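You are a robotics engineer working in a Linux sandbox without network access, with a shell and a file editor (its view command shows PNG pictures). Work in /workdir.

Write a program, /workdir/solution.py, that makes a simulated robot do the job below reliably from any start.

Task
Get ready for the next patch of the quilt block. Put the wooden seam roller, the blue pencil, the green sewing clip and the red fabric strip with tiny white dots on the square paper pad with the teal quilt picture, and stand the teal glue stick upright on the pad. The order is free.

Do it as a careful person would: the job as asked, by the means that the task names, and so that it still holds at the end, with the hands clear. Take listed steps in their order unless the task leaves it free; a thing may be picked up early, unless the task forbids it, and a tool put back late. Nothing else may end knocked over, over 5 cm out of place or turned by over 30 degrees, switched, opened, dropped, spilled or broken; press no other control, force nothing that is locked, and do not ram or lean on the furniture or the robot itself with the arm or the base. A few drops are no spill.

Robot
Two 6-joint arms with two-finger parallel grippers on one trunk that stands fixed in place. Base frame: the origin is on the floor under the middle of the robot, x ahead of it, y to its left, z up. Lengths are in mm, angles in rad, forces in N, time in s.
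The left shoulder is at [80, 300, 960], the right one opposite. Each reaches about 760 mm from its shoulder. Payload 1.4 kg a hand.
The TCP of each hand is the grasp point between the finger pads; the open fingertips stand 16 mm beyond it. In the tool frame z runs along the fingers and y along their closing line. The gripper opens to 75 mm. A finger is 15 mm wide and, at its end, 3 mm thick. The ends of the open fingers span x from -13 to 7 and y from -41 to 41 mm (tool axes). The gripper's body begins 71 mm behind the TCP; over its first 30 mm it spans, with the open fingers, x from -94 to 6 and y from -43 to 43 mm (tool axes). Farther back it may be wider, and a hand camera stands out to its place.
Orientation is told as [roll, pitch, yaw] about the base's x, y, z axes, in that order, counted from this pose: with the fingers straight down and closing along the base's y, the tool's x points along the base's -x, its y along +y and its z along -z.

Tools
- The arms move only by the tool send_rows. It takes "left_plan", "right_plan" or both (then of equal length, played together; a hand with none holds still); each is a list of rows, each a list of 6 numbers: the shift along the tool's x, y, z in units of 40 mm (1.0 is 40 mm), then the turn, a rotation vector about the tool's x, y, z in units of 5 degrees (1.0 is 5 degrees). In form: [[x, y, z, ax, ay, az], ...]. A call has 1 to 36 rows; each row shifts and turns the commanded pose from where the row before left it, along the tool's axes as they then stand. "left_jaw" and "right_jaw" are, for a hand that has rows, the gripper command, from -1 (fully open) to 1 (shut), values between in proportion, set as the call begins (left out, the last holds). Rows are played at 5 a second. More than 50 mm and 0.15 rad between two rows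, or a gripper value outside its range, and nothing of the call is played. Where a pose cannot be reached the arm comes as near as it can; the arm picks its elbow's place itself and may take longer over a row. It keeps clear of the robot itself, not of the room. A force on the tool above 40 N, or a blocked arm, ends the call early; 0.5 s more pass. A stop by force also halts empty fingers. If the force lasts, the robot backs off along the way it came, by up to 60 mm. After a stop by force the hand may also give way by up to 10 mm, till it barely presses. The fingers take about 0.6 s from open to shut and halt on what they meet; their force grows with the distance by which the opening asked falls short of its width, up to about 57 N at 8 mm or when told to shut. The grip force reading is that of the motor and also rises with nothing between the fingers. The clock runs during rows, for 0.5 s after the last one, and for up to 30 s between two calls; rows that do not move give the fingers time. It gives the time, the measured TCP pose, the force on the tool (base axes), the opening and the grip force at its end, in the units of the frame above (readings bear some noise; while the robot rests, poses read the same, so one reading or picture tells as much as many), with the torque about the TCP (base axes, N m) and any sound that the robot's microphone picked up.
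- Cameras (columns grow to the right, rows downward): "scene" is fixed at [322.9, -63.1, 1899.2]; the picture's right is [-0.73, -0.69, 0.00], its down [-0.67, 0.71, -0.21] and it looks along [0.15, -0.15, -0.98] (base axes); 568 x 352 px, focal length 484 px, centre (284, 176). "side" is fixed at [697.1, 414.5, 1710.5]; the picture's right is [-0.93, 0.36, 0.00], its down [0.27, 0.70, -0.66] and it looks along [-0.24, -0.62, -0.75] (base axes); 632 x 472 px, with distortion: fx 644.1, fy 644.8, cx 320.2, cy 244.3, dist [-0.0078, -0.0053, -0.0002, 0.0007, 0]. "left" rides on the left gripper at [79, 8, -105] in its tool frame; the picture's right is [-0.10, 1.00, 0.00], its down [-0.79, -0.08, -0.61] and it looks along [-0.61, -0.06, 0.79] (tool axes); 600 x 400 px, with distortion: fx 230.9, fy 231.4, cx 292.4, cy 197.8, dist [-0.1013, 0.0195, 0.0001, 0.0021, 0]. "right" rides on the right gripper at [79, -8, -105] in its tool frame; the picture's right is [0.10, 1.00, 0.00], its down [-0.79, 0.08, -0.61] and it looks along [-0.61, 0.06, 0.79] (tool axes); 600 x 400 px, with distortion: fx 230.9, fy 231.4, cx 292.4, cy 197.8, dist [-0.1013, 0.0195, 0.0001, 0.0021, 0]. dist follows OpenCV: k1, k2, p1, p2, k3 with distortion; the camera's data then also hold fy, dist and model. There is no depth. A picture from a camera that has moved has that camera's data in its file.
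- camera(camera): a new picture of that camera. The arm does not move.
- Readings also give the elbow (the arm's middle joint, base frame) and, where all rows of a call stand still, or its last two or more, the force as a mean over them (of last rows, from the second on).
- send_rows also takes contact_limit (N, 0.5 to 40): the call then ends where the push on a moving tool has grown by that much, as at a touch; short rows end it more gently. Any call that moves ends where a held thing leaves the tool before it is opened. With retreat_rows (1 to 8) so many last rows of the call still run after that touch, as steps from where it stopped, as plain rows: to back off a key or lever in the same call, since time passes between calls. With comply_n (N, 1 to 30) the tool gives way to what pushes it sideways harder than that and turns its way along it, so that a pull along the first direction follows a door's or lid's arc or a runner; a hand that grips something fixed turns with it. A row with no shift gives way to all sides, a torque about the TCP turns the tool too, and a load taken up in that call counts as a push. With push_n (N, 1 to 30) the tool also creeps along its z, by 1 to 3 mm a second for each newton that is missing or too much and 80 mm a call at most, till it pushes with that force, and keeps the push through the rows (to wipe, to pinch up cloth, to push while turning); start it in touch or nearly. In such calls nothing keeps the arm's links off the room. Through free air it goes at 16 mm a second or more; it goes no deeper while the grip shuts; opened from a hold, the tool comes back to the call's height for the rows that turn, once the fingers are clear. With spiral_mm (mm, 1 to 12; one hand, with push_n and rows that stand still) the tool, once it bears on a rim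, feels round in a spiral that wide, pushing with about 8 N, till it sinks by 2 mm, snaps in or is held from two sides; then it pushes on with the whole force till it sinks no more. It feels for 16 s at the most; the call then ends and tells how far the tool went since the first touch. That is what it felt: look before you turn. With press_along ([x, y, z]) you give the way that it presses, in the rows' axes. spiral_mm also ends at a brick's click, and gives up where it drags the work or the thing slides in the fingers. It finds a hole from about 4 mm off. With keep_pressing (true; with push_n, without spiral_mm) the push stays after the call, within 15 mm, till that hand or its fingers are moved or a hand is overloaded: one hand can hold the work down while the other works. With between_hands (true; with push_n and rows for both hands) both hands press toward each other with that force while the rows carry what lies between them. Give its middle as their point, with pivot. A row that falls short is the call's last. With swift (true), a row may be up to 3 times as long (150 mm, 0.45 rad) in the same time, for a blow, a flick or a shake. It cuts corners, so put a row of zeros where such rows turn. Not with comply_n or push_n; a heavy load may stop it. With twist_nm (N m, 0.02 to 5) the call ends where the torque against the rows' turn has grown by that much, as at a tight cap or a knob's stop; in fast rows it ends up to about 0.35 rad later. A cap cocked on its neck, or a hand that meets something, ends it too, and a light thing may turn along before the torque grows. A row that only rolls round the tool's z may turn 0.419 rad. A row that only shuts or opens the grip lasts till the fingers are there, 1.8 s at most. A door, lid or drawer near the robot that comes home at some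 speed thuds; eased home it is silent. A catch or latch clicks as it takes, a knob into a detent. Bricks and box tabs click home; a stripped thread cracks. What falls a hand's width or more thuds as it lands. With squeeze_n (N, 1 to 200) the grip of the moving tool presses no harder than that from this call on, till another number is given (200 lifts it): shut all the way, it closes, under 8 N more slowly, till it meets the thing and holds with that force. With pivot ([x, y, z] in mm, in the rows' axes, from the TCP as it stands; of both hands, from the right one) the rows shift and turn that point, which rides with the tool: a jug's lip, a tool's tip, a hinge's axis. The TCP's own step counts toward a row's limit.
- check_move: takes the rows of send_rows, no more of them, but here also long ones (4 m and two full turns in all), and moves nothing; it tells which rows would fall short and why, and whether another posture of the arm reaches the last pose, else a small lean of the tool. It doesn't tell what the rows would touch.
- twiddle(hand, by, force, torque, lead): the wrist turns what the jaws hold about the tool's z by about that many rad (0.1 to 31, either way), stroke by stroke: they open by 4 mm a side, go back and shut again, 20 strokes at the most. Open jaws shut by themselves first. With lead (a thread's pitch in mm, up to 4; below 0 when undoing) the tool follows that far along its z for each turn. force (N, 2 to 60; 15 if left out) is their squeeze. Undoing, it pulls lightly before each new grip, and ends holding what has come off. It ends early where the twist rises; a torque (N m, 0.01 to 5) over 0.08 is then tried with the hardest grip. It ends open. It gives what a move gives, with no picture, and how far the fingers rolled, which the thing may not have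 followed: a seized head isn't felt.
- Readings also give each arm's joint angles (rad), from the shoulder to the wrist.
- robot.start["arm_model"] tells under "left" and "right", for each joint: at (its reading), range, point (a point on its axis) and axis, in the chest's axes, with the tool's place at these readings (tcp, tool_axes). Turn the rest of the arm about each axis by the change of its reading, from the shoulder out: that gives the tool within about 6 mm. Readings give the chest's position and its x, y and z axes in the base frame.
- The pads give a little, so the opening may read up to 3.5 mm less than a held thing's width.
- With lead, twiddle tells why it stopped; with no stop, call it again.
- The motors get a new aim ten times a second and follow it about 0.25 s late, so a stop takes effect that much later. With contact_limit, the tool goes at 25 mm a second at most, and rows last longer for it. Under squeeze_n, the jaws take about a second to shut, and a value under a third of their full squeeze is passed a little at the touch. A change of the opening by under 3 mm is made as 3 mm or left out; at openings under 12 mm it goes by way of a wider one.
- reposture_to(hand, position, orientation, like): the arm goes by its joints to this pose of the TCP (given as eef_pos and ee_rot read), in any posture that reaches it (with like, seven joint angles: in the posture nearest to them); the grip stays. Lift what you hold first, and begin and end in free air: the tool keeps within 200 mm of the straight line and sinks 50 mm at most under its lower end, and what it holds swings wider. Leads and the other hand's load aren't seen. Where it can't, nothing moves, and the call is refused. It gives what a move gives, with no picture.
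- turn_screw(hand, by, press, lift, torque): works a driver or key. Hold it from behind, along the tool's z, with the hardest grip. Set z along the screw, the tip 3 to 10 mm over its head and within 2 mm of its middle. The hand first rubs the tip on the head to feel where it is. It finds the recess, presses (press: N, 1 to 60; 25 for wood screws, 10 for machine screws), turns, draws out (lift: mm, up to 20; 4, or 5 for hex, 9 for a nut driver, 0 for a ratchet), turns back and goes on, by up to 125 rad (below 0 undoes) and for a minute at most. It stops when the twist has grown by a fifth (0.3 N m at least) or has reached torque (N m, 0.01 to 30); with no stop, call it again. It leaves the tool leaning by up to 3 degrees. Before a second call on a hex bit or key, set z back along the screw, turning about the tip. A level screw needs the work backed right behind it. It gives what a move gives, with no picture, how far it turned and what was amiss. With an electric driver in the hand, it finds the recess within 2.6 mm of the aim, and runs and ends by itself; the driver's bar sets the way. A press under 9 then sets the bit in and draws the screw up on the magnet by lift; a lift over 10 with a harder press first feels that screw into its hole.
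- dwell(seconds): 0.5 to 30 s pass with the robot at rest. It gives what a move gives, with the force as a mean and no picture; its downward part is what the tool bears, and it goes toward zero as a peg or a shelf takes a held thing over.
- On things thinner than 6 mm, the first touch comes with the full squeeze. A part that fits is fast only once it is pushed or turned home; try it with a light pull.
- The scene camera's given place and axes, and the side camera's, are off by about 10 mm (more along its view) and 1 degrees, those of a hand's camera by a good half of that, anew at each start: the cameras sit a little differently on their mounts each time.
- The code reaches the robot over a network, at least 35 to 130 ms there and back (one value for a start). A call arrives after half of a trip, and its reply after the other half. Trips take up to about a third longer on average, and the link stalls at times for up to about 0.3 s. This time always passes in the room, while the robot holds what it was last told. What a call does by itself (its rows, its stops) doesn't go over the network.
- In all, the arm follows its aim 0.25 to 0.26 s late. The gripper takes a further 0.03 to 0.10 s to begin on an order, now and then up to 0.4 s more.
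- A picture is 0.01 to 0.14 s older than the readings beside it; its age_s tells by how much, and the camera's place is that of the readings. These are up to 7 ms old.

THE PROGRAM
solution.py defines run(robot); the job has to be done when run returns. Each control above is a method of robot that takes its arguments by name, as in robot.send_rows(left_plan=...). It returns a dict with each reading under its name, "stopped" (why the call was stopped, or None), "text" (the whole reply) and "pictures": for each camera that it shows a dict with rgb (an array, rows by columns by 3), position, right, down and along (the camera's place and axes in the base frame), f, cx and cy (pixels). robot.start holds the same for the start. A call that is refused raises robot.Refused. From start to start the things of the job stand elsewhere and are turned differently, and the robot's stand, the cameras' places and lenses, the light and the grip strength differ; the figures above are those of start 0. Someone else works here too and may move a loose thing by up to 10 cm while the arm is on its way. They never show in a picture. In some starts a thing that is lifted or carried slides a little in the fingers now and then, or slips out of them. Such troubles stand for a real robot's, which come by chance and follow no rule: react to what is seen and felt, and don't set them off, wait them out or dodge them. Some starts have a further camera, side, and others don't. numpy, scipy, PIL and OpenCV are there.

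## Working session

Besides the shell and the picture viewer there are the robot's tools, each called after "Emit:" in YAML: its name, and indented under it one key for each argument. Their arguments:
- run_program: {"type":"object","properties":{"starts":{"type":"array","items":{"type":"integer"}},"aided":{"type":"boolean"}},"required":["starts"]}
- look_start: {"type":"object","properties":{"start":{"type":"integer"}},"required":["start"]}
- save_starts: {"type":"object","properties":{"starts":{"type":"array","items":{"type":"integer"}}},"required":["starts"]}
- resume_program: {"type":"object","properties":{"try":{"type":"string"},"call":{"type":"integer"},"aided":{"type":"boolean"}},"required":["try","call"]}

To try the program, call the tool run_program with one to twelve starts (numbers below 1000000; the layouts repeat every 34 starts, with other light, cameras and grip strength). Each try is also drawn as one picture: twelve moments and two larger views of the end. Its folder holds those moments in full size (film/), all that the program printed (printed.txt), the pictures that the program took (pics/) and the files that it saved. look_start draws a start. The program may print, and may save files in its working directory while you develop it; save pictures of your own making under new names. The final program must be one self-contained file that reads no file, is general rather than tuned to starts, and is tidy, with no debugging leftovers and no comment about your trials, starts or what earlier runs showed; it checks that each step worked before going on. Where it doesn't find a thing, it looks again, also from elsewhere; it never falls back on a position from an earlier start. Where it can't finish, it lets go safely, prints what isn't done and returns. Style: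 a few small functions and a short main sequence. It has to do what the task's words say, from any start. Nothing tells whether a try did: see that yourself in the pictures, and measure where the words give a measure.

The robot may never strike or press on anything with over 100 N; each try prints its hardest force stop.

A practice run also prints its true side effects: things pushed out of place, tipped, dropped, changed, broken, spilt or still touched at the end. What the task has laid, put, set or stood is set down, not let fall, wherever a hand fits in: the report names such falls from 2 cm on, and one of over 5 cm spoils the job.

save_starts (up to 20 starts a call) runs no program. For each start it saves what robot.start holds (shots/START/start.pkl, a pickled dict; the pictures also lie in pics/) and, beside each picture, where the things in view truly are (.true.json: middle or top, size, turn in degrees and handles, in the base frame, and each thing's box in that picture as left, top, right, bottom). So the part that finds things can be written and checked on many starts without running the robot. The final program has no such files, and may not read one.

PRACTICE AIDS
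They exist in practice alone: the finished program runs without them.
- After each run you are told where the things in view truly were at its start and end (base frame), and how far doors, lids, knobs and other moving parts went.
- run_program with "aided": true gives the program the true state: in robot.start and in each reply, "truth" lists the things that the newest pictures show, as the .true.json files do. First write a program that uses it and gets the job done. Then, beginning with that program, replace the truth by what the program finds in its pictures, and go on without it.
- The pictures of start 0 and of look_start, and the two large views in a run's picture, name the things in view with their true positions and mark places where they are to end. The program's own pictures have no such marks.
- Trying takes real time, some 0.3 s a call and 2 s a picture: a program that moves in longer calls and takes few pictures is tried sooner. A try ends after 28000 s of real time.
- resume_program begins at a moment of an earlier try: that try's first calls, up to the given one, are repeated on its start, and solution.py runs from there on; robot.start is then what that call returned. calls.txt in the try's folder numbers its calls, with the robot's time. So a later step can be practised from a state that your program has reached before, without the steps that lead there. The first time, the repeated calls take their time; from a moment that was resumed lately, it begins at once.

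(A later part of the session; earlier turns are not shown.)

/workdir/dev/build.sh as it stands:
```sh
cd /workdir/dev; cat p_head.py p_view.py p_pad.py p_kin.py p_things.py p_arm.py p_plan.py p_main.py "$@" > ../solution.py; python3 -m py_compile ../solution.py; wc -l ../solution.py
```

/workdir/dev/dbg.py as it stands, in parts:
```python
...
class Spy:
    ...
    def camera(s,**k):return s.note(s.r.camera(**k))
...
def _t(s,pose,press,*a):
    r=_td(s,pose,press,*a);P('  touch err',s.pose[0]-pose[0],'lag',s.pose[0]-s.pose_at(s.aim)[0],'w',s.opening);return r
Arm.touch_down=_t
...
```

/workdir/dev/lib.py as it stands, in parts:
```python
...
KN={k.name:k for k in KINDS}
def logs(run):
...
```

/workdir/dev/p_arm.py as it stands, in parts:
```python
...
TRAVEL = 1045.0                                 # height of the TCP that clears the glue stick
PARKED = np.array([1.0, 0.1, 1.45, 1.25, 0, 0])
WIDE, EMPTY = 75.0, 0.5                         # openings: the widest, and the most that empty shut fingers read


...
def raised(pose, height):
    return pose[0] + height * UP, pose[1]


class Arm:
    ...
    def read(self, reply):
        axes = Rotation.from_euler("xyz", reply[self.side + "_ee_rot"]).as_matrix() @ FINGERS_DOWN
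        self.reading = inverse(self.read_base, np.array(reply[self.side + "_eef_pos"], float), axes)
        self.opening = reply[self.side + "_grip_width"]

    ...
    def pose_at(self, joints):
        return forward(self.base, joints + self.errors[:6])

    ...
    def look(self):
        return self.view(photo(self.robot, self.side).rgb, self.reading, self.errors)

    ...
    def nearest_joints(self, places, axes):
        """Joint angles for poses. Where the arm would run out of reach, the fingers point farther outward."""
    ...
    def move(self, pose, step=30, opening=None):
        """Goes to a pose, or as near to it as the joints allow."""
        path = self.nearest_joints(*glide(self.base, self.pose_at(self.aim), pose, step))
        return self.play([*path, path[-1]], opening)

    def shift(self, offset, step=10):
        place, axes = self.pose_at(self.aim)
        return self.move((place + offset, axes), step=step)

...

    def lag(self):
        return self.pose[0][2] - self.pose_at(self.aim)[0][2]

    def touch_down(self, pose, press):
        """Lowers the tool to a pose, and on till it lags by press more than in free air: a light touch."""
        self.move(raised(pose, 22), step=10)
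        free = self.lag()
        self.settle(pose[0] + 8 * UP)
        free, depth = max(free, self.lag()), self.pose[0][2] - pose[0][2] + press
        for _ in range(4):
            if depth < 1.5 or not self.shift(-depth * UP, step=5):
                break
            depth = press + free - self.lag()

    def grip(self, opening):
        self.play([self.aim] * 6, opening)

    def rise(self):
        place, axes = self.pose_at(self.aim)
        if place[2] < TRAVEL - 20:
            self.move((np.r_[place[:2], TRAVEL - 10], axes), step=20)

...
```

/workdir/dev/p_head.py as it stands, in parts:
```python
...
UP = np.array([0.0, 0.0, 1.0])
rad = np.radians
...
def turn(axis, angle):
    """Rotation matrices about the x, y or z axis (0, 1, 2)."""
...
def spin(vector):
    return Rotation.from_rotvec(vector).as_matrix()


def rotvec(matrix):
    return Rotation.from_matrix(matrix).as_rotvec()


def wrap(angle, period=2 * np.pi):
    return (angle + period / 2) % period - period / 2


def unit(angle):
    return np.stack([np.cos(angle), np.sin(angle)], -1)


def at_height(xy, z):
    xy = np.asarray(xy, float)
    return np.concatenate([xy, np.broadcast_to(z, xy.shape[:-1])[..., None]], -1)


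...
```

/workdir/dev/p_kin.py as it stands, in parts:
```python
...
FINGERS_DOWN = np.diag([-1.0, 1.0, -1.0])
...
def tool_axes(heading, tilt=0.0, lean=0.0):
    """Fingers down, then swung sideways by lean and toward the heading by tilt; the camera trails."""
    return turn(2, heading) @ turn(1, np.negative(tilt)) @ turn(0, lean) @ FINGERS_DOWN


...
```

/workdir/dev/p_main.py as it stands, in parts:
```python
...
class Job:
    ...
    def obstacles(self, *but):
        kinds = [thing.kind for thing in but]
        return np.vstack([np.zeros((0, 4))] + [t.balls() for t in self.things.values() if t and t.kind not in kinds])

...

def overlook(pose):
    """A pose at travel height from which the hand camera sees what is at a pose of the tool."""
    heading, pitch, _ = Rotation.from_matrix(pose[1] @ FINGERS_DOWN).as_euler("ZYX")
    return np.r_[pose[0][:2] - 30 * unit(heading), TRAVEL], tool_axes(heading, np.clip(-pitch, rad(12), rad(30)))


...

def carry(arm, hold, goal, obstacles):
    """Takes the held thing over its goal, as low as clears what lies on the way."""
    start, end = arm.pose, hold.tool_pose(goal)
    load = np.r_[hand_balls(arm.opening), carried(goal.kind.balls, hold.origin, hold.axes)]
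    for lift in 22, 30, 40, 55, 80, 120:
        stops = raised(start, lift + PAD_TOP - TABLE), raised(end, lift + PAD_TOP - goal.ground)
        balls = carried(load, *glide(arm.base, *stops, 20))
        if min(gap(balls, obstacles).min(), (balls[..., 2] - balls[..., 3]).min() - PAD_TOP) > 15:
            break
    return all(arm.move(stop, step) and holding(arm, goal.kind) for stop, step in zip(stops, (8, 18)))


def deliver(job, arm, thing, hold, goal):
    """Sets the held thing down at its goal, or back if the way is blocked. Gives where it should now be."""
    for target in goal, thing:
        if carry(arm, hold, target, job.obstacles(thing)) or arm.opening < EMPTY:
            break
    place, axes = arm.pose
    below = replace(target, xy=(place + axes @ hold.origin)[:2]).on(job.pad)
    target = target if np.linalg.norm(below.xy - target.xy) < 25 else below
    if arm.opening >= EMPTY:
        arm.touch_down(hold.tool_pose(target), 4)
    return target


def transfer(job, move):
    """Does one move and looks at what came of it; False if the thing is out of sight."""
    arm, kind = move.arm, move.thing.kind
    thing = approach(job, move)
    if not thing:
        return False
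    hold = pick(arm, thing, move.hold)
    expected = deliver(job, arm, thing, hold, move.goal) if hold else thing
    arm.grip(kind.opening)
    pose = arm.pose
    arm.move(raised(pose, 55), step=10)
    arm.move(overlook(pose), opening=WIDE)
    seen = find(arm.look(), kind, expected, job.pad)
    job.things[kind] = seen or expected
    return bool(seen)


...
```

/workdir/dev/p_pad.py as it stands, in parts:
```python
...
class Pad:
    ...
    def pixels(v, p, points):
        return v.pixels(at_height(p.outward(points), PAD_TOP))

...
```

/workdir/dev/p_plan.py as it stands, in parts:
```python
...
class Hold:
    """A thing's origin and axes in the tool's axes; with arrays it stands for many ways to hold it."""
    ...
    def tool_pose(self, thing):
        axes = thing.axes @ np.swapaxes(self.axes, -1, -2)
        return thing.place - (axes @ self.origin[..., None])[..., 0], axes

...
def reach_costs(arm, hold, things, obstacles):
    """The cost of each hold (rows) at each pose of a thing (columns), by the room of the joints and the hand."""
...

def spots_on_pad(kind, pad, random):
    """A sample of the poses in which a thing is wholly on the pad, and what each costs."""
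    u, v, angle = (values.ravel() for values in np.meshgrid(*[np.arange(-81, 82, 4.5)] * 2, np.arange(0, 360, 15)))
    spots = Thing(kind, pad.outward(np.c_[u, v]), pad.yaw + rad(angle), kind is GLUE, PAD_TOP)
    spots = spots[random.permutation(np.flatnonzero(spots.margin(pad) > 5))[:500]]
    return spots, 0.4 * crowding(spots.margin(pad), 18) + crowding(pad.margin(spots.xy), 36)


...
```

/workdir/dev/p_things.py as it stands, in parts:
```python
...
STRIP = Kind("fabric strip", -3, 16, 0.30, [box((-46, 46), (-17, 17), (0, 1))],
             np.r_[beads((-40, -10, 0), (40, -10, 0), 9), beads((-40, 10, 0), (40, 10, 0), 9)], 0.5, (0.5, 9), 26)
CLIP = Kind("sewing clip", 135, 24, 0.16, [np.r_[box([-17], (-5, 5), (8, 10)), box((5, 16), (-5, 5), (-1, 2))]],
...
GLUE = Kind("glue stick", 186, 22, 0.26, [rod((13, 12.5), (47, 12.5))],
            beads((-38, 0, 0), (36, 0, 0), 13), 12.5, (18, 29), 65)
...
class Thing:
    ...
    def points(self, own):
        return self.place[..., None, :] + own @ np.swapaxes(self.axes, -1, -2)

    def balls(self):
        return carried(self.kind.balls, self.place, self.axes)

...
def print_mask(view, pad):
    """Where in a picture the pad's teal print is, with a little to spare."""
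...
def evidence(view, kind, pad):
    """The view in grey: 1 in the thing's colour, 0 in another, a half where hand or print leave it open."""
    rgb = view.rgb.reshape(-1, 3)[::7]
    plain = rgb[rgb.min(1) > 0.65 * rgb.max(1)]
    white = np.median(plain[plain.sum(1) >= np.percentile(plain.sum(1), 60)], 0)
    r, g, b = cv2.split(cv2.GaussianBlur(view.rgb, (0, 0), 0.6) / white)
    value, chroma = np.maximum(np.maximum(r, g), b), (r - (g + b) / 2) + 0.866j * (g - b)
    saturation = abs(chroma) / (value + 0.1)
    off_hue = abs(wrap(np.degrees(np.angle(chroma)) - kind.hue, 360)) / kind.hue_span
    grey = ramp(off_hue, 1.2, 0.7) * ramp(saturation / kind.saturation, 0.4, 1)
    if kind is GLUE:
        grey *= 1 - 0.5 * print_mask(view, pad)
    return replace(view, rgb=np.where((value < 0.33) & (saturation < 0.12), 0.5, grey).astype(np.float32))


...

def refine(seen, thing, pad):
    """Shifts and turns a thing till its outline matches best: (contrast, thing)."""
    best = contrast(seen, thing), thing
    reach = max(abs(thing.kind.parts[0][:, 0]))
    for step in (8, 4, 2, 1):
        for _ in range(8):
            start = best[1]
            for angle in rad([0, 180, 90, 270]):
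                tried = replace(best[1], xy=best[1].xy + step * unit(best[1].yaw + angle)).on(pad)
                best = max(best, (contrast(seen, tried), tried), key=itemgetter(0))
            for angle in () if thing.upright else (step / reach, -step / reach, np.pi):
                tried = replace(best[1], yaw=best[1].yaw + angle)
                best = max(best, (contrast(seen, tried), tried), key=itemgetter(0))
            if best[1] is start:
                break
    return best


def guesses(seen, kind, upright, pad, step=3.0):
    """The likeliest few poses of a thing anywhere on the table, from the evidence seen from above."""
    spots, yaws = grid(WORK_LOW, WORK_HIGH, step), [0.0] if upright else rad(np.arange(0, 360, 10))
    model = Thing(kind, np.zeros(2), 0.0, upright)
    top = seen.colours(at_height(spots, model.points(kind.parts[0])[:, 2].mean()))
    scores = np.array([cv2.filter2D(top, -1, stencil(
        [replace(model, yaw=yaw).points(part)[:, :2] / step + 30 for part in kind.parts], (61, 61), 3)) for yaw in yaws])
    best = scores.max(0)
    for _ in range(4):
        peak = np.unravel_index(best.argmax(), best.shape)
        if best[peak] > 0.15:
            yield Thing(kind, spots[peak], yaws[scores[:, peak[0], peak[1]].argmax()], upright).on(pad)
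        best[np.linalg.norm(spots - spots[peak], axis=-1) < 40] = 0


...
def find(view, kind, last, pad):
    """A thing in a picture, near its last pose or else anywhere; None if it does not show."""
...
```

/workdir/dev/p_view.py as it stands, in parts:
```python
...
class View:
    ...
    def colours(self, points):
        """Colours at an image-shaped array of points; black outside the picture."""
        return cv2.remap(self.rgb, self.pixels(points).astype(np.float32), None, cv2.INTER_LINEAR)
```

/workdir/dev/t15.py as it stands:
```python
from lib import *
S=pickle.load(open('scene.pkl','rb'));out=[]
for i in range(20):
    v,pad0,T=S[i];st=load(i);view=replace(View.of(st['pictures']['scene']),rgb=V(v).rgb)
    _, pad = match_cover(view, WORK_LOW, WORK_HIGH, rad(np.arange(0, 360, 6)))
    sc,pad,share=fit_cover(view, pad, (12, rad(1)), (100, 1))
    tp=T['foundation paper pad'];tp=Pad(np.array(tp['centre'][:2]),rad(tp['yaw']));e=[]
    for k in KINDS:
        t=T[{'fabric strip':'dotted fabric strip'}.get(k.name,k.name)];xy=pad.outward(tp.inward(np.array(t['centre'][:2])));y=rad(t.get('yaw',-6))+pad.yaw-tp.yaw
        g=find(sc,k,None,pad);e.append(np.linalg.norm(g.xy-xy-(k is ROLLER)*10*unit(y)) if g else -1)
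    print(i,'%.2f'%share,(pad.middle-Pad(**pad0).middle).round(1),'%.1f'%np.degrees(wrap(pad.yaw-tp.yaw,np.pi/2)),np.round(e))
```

View /workdir/dev/z.png

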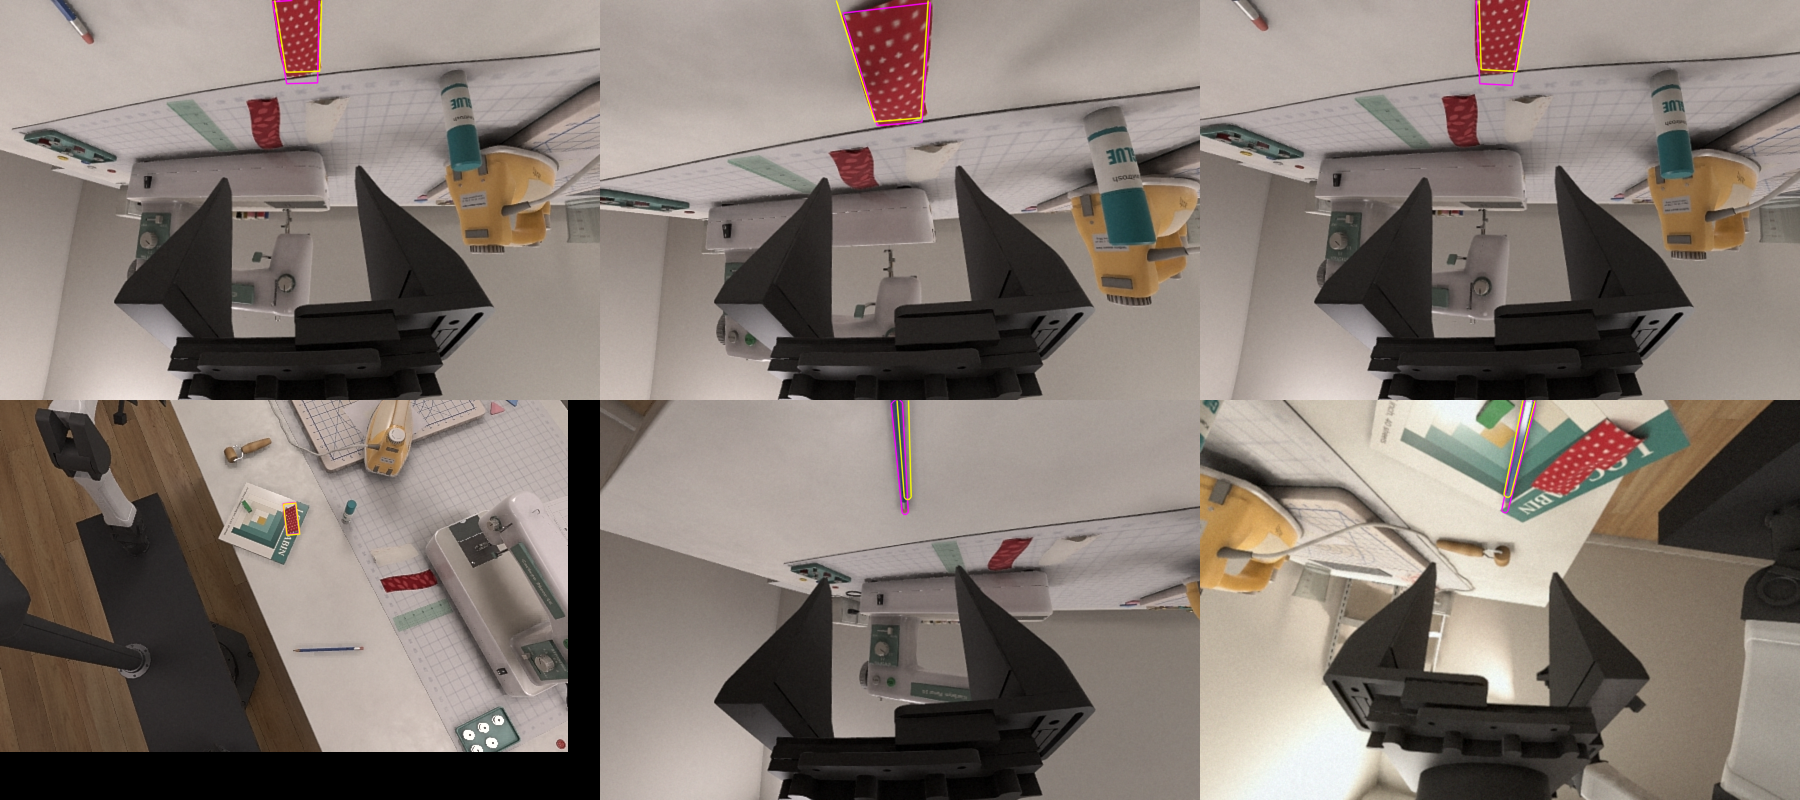

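```bash
cd /workdir/dev; cat > ed.py <<'EOF'
def sub(f,a,b,new):
    s=open(f).read();i=s.index(a);j=s.index(b,i) if b else len(s);open(f,'w').write(s[:i]+new+s[j:])
def rep(f,a,b):
    s=open(f).read();assert a in s,a;open(f,'w').write(s.replace(a,b))
EOF
python3 - <<'EOF'
from ed import *
# evidence with an "open" channel
rep('p_things.py','''    """The view in grey: 1 in the thing's colour, 0 in another, a half where hand or print leave it open."""''',
 '''    """The view with two channels: how far a pixel has the thing's colour, and whether it can tell at all."""''')
sub('p_things.py','''    if kind is GLUE:
        grey *=''','def refine(','''    telling = ((value > 0.33) | (saturation > 0.12)) * (1 - grey * print_mask(view, pad) if kind is GLUE else 1)
    return replace(view, rgb=np.dstack([grey * telling, telling]).astype(np.float32))


def stencil(outlines, shape, rim):
    """Two sets of weights: for the mean inside some outlines, and for the mean in a rim around them."""
    inner = np.zeros(shape, np.uint8)
    for outline in outlines:
        cv2.fillConvexPoly(inner, cv2.convexHull(np.round(outline * 16).astype(np.int32)), 1, cv2.LINE_8, 4)
    outer = cv2.dilate(inner, np.ones((2 * rim + 1,) * 2, np.uint8)) - inner
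    return np.float32([inner / max(inner.sum(), 1), outer / max(outer.sum(), 1)])


def contrast(seen, thing):
    """How well a thing's outline in this pose matches the evidence, up to 1."""
    depth = (thing.place - seen.place) @ seen.axes[:, 2]
    outlines = [seen.pixels(thing.points(part)) for part in thing.kind.parts]
    low, high = np.vstack(outlines).min(0), np.vstack(outlines).max(0)
    if depth < 50 or (high - low).max() > 500:
        return 0.0
    pixel = max(depth / seen.lens[0, 0], 0.5)
    zoom = pixel / 0.7                          # the window has about 0.7 mm to a pixel
    low, size = low - 12 / zoom, ((high - low) * zoom + 24).astype(int)
    window = cv2.warpAffine(seen.rgb, np.c_[np.eye(2), -low] * zoom, tuple(size))
    weights = stencil([(outline - low) * zoom for outline in outlines], window.shape[:2], 10)
    (inside, inside_told), (around, around_told) = np.tensordot(weights, window, 2)
    return float(inside / max(inside_told, 0.45) - around / max(around_told, 0.1))


''')
sub('p_things.py','    top = seen.colours(','    best = scores.max(0)','''    top = seen.colours(at_height(spots, model.points(kind.parts[0])[:, 2].mean()))
    top = top[..., 0] + 0.4 * (1 - top[..., 1])
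    scores = np.array([cv2.filter2D(top, -1, np.subtract(*stencil(
        [replace(model, yaw=yaw).points(part)[:, :2] / step + 30 for part in kind.parts], (61, 61), 3))) for yaw in yaws])
''')
rep('p_things.py','0.5, (0.5, 9), 26)','0.5, (0.5, 9), 50)')
# arm
sub('p_arm.py','    def shift(','    def lag(','''    def hop(self, pose, opening=None):
        """Goes to a pose; by way of travel height unless it is close by."""
        if np.linalg.norm((pose[0] - self.pose[0])[:2]) > 20:
            self.rise()
            if not self.move((np.r_[pose[0][:2], TRAVEL], pose[1]), opening=opening):
                return False
        return pose[0][2] > TRAVEL - 5 or self.move(pose, step=20, opening=opening)

    def shift(self, offset, twist=(0, 0, 0), step=10):
        place, axes = self.pose_at(self.aim)
        return self.move((place + offset, spin(twist) @ axes), step=step)

    def settle(self, pose):
        """Takes out what the soft joints leave between the tool and a pose."""
        for _ in range(3):
            miss, twist = pose[0] - self.pose[0], rotvec(pose[1] @ self.pose[1].T)
            off = max(np.linalg.norm(miss) / 1.5, np.linalg.norm(twist) / rad(1))
            if not 1 < off < 25 or not self.shift(miss, twist):
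                break

''')
rep('p_arm.py','self.settle(pose[0] + 8 * UP)','self.settle(raised(pose, 8))')
rep('p_arm.py','WIDE, EMPTY = 75.0, 0.5                         # openings: the widest, and the most that empty shut fingers read\n','WIDE = 75.0\n')
sub('p_main.py','def overlook(','def carry(','''def overlook(arm, pose, thing):
    """Looks at a thing from travel height, with the hand turned as in a pose and far enough back to see all of it."""
    heading, pitch, _ = Rotation.from_matrix(pose[1] @ FINGERS_DOWN).as_euler("ZYX")
    places = at_height(pose[0][:2] - np.arange(30, 200, 15)[:, None] * unit(heading), TRAVEL)
    axes = tool_axes(np.full(len(places), heading), np.clip(-pitch, rad(12), rad(30)))
    places, axes = arm.pose_at(arm.nearest_joints(places, axes))
    top_rows = arm.camera.pixels((thing.balls()[:, :3] - places[:, None]) @ axes)[..., 1].min(1)
    best = np.minimum(top_rows, 45).argmax()
    arm.rise()
    return arm.move((places[best], axes[best]), opening=thing.kind.opening)


def approach(job, move):
    """Comes down on a thing, looking on the way. Gives it as the fingers will turn it, or None if that fails."""
    arm, kind = move.arm, move.thing.kind
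    thing = replace(move.thing, yaw=move.thing.yaw + move.skew)
    limit = grip_cost(job, move, thing) + 15
    for near in False, True, True, True:
        pose = move.hold.tool_pose(thing)
        arrived = arm.hop(raised(pose, 80 if thing.upright else 45)) if near else overlook(arm, pose, thing)
        seen = arrived and find(arm.look(), kind, job.things[kind], job.pad)
        if not seen:
            return None
        job.things[kind] = seen
        turned = 0 if seen.upright else wrap(seen.yaw + move.skew - thing.yaw, 2 * np.pi if kind is GLUE else np.pi)
        before, thing = thing, replace(seen, yaw=thing.yaw + turned)
        if thing.upright != before.upright or grip_cost(job, move, thing) > limit:
            return None
        if near and np.linalg.norm(thing.xy - before.xy) < 16 and abs(turned) < rad(15):
            return replace(thing, xy=(thing.xy + before.xy) / 2) if thing.upright else thing
    return None


def pick(arm, thing, hold):
    """Shuts the fingers on a thing. Gives the hold that came of it, or None if they missed."""
    pose, (least, most) = hold.tool_pose(thing), thing.kind.width
    if thing.upright:
        arm.move(raised(pose, 4), step=12)
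        arm.settle(pose)
    else:
        arm.touch_down(pose, 12 if thing.kind is STRIP else 4)      # cloth is swept up from the table
    arm.grip(0)
    place, axes = arm.pose
    return Hold((thing.place - place) @ axes * [1, 0, 1], hold.axes) if least <= arm.opening <= most else None


def holding(arm, kind):
    return arm.opening > 0.4 * kind.width[0]


''')
rep('p_main.py','or arm.opening < EMPTY:','or not holding(arm, thing.kind):')
rep('p_main.py','if arm.opening >= EMPTY:','if holding(arm, thing.kind):')
rep('p_main.py','    arm.move(overlook(pose), opening=WIDE)\n','    overlook(arm, pose, expected)\n')
rep('p_main.py','    arm.grip(kind.opening)\n    pose','    arm.grip(kind.opening)\n    pose')
rep('p_plan.py','def spots_on_pad(','''def grip_cost(job, move, thing):
    """The cost of a move's hold on its thing in another pose."""
    poses = replace(thing, xy=thing.xy[None], yaw=np.array([thing.yaw]))
    return reach_costs(move.arm, move.hold[None], poses, job.obstacles(thing)).item()


def spots_on_pad(''')
rep('dbg.py',"'lag',s.pose[0]-s.pose_at(s.aim)[0],'w',s.opening)","'lag',s.pose[0]-s.pose_at(s.aim)[0],'level %.1f'%np.degrees(s.pose[1][2,1]),'w',s.opening)")
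EOF
cat > t18.py <<'EOF'
from lib import *
import collections,os
E=collections.defaultdict(list)
for run in sorted(os.listdir('/workdir/runs')):
    if run[:3]!='009':continue
    for i,l in enumerate(logs(run)):
        if l['tag']!='find' or not l['true'] or not l['last']:continue
        ks=[l['kind']]
        k=KN[l['kind']];xy,yaw,_=l['true']
        if np.linalg.norm(l['last'].xy-xy)>20:continue
        sc,g=refine(evidence(l['view'],k,l['pad']),l['last'],l['pad']);e=(g.xy-xy)@turn(2,yaw)[:2,:2]
        o=l['got'] and (l['got'].xy-xy)@turn(2,yaw)[:2,:2]
        E[k.name,l['scene']].append([sc,*abs(e),*(abs(o) if l['got'] else (0,0))])
for k,v in E.items():v=np.array(v);print(k,len(v),'score',np.percentile(v[:,0],[0,10,50]),'new',np.percentile(v[:,1:3],[50,90,100],axis=0).T.round().ravel(),'old',np.percentile(v[:,3:],[50,90,100],axis=0).T.round().ravel())
EOF
export OMP_NUM_THREADS=1 OPENBLAS_NUM_THREADS=1; python3 t18.py; sed -i 's/fit_cover(view, pad, (12, rad(1)), (100, 1))/fit_cover(view, pad, (15, rad(.3)), (100, 1))/' t15.py; python3 t15.py | cut -d'[' -f3 | paste - - - - -
```

```text
('fabric strip', np.False_) 54 score [0.67 0.8  0.85] new [ 2.  5. 13.  2.  3.  6.] old [ 3. 14. 27.  1.  3.  6.]
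('fabric strip', np.True_) 65 score [0.61 0.64 0.85] new [ 1.  6. 10.  1.  2.  3.] old [ 1.  6. 10.  1.  2.  3.]
('sewing clip', np.False_) 26 score [0.82 0.88 0.9 ] new [ 2.  6. 10.  2.  3.  4.] old [ 2.  6. 10.  2.  3.  4.]
('pencil', np.False_) 31 score [0.75 0.88 0.91] new [ 6. 10. 32.  2.  4.  5.] old [ 5. 36. 39.  2.  4.  4.]
('seam roller', np.False_) 27 score [0.82 0.85 0.87] new [2. 4. 5. 1. 3. 5.] old [2. 4. 5. 1. 3. 5.]
('glue stick', np.False_) 29 score [0.74 0.84 0.9 ] new [2. 4. 5. 1. 2. 5.] old [2. 4. 5. 1. 3. 5.]
1. 2. 5. 1. 0.]	2. 3. 1. 4. 1.]	2. 1. 4. 2. 2.]	2. 2. 2. 4. 1.]	4. 2. 5. 6. 4.]
2. 2. 4. 1. 2.]	1. 0. 3. 2. 2.]	2. 1. 3. 2. 2.]	1. 2. 7. 1. 1.]	1. 2. 4. 2. 2.]
 1. -1.  4.  1.  1.]	2. 4. 8. 1. 2.]	 2.  2. -1.  2.  2.]	1. 1. 5. 2. 2.]	1. 3. 1. 3. 2.]
2. 1. 6. 1. 2.]	2. 2. 5. 1. 2.]	2. 2. 4. 2. 2.]	1. 1. 4. 1. 2.]	 2.  2. -1.  2.  2.]
```

```bash
cd /workdir/dev; sh build.sh dbg.py
```

```text
1190 ../solution.py
```

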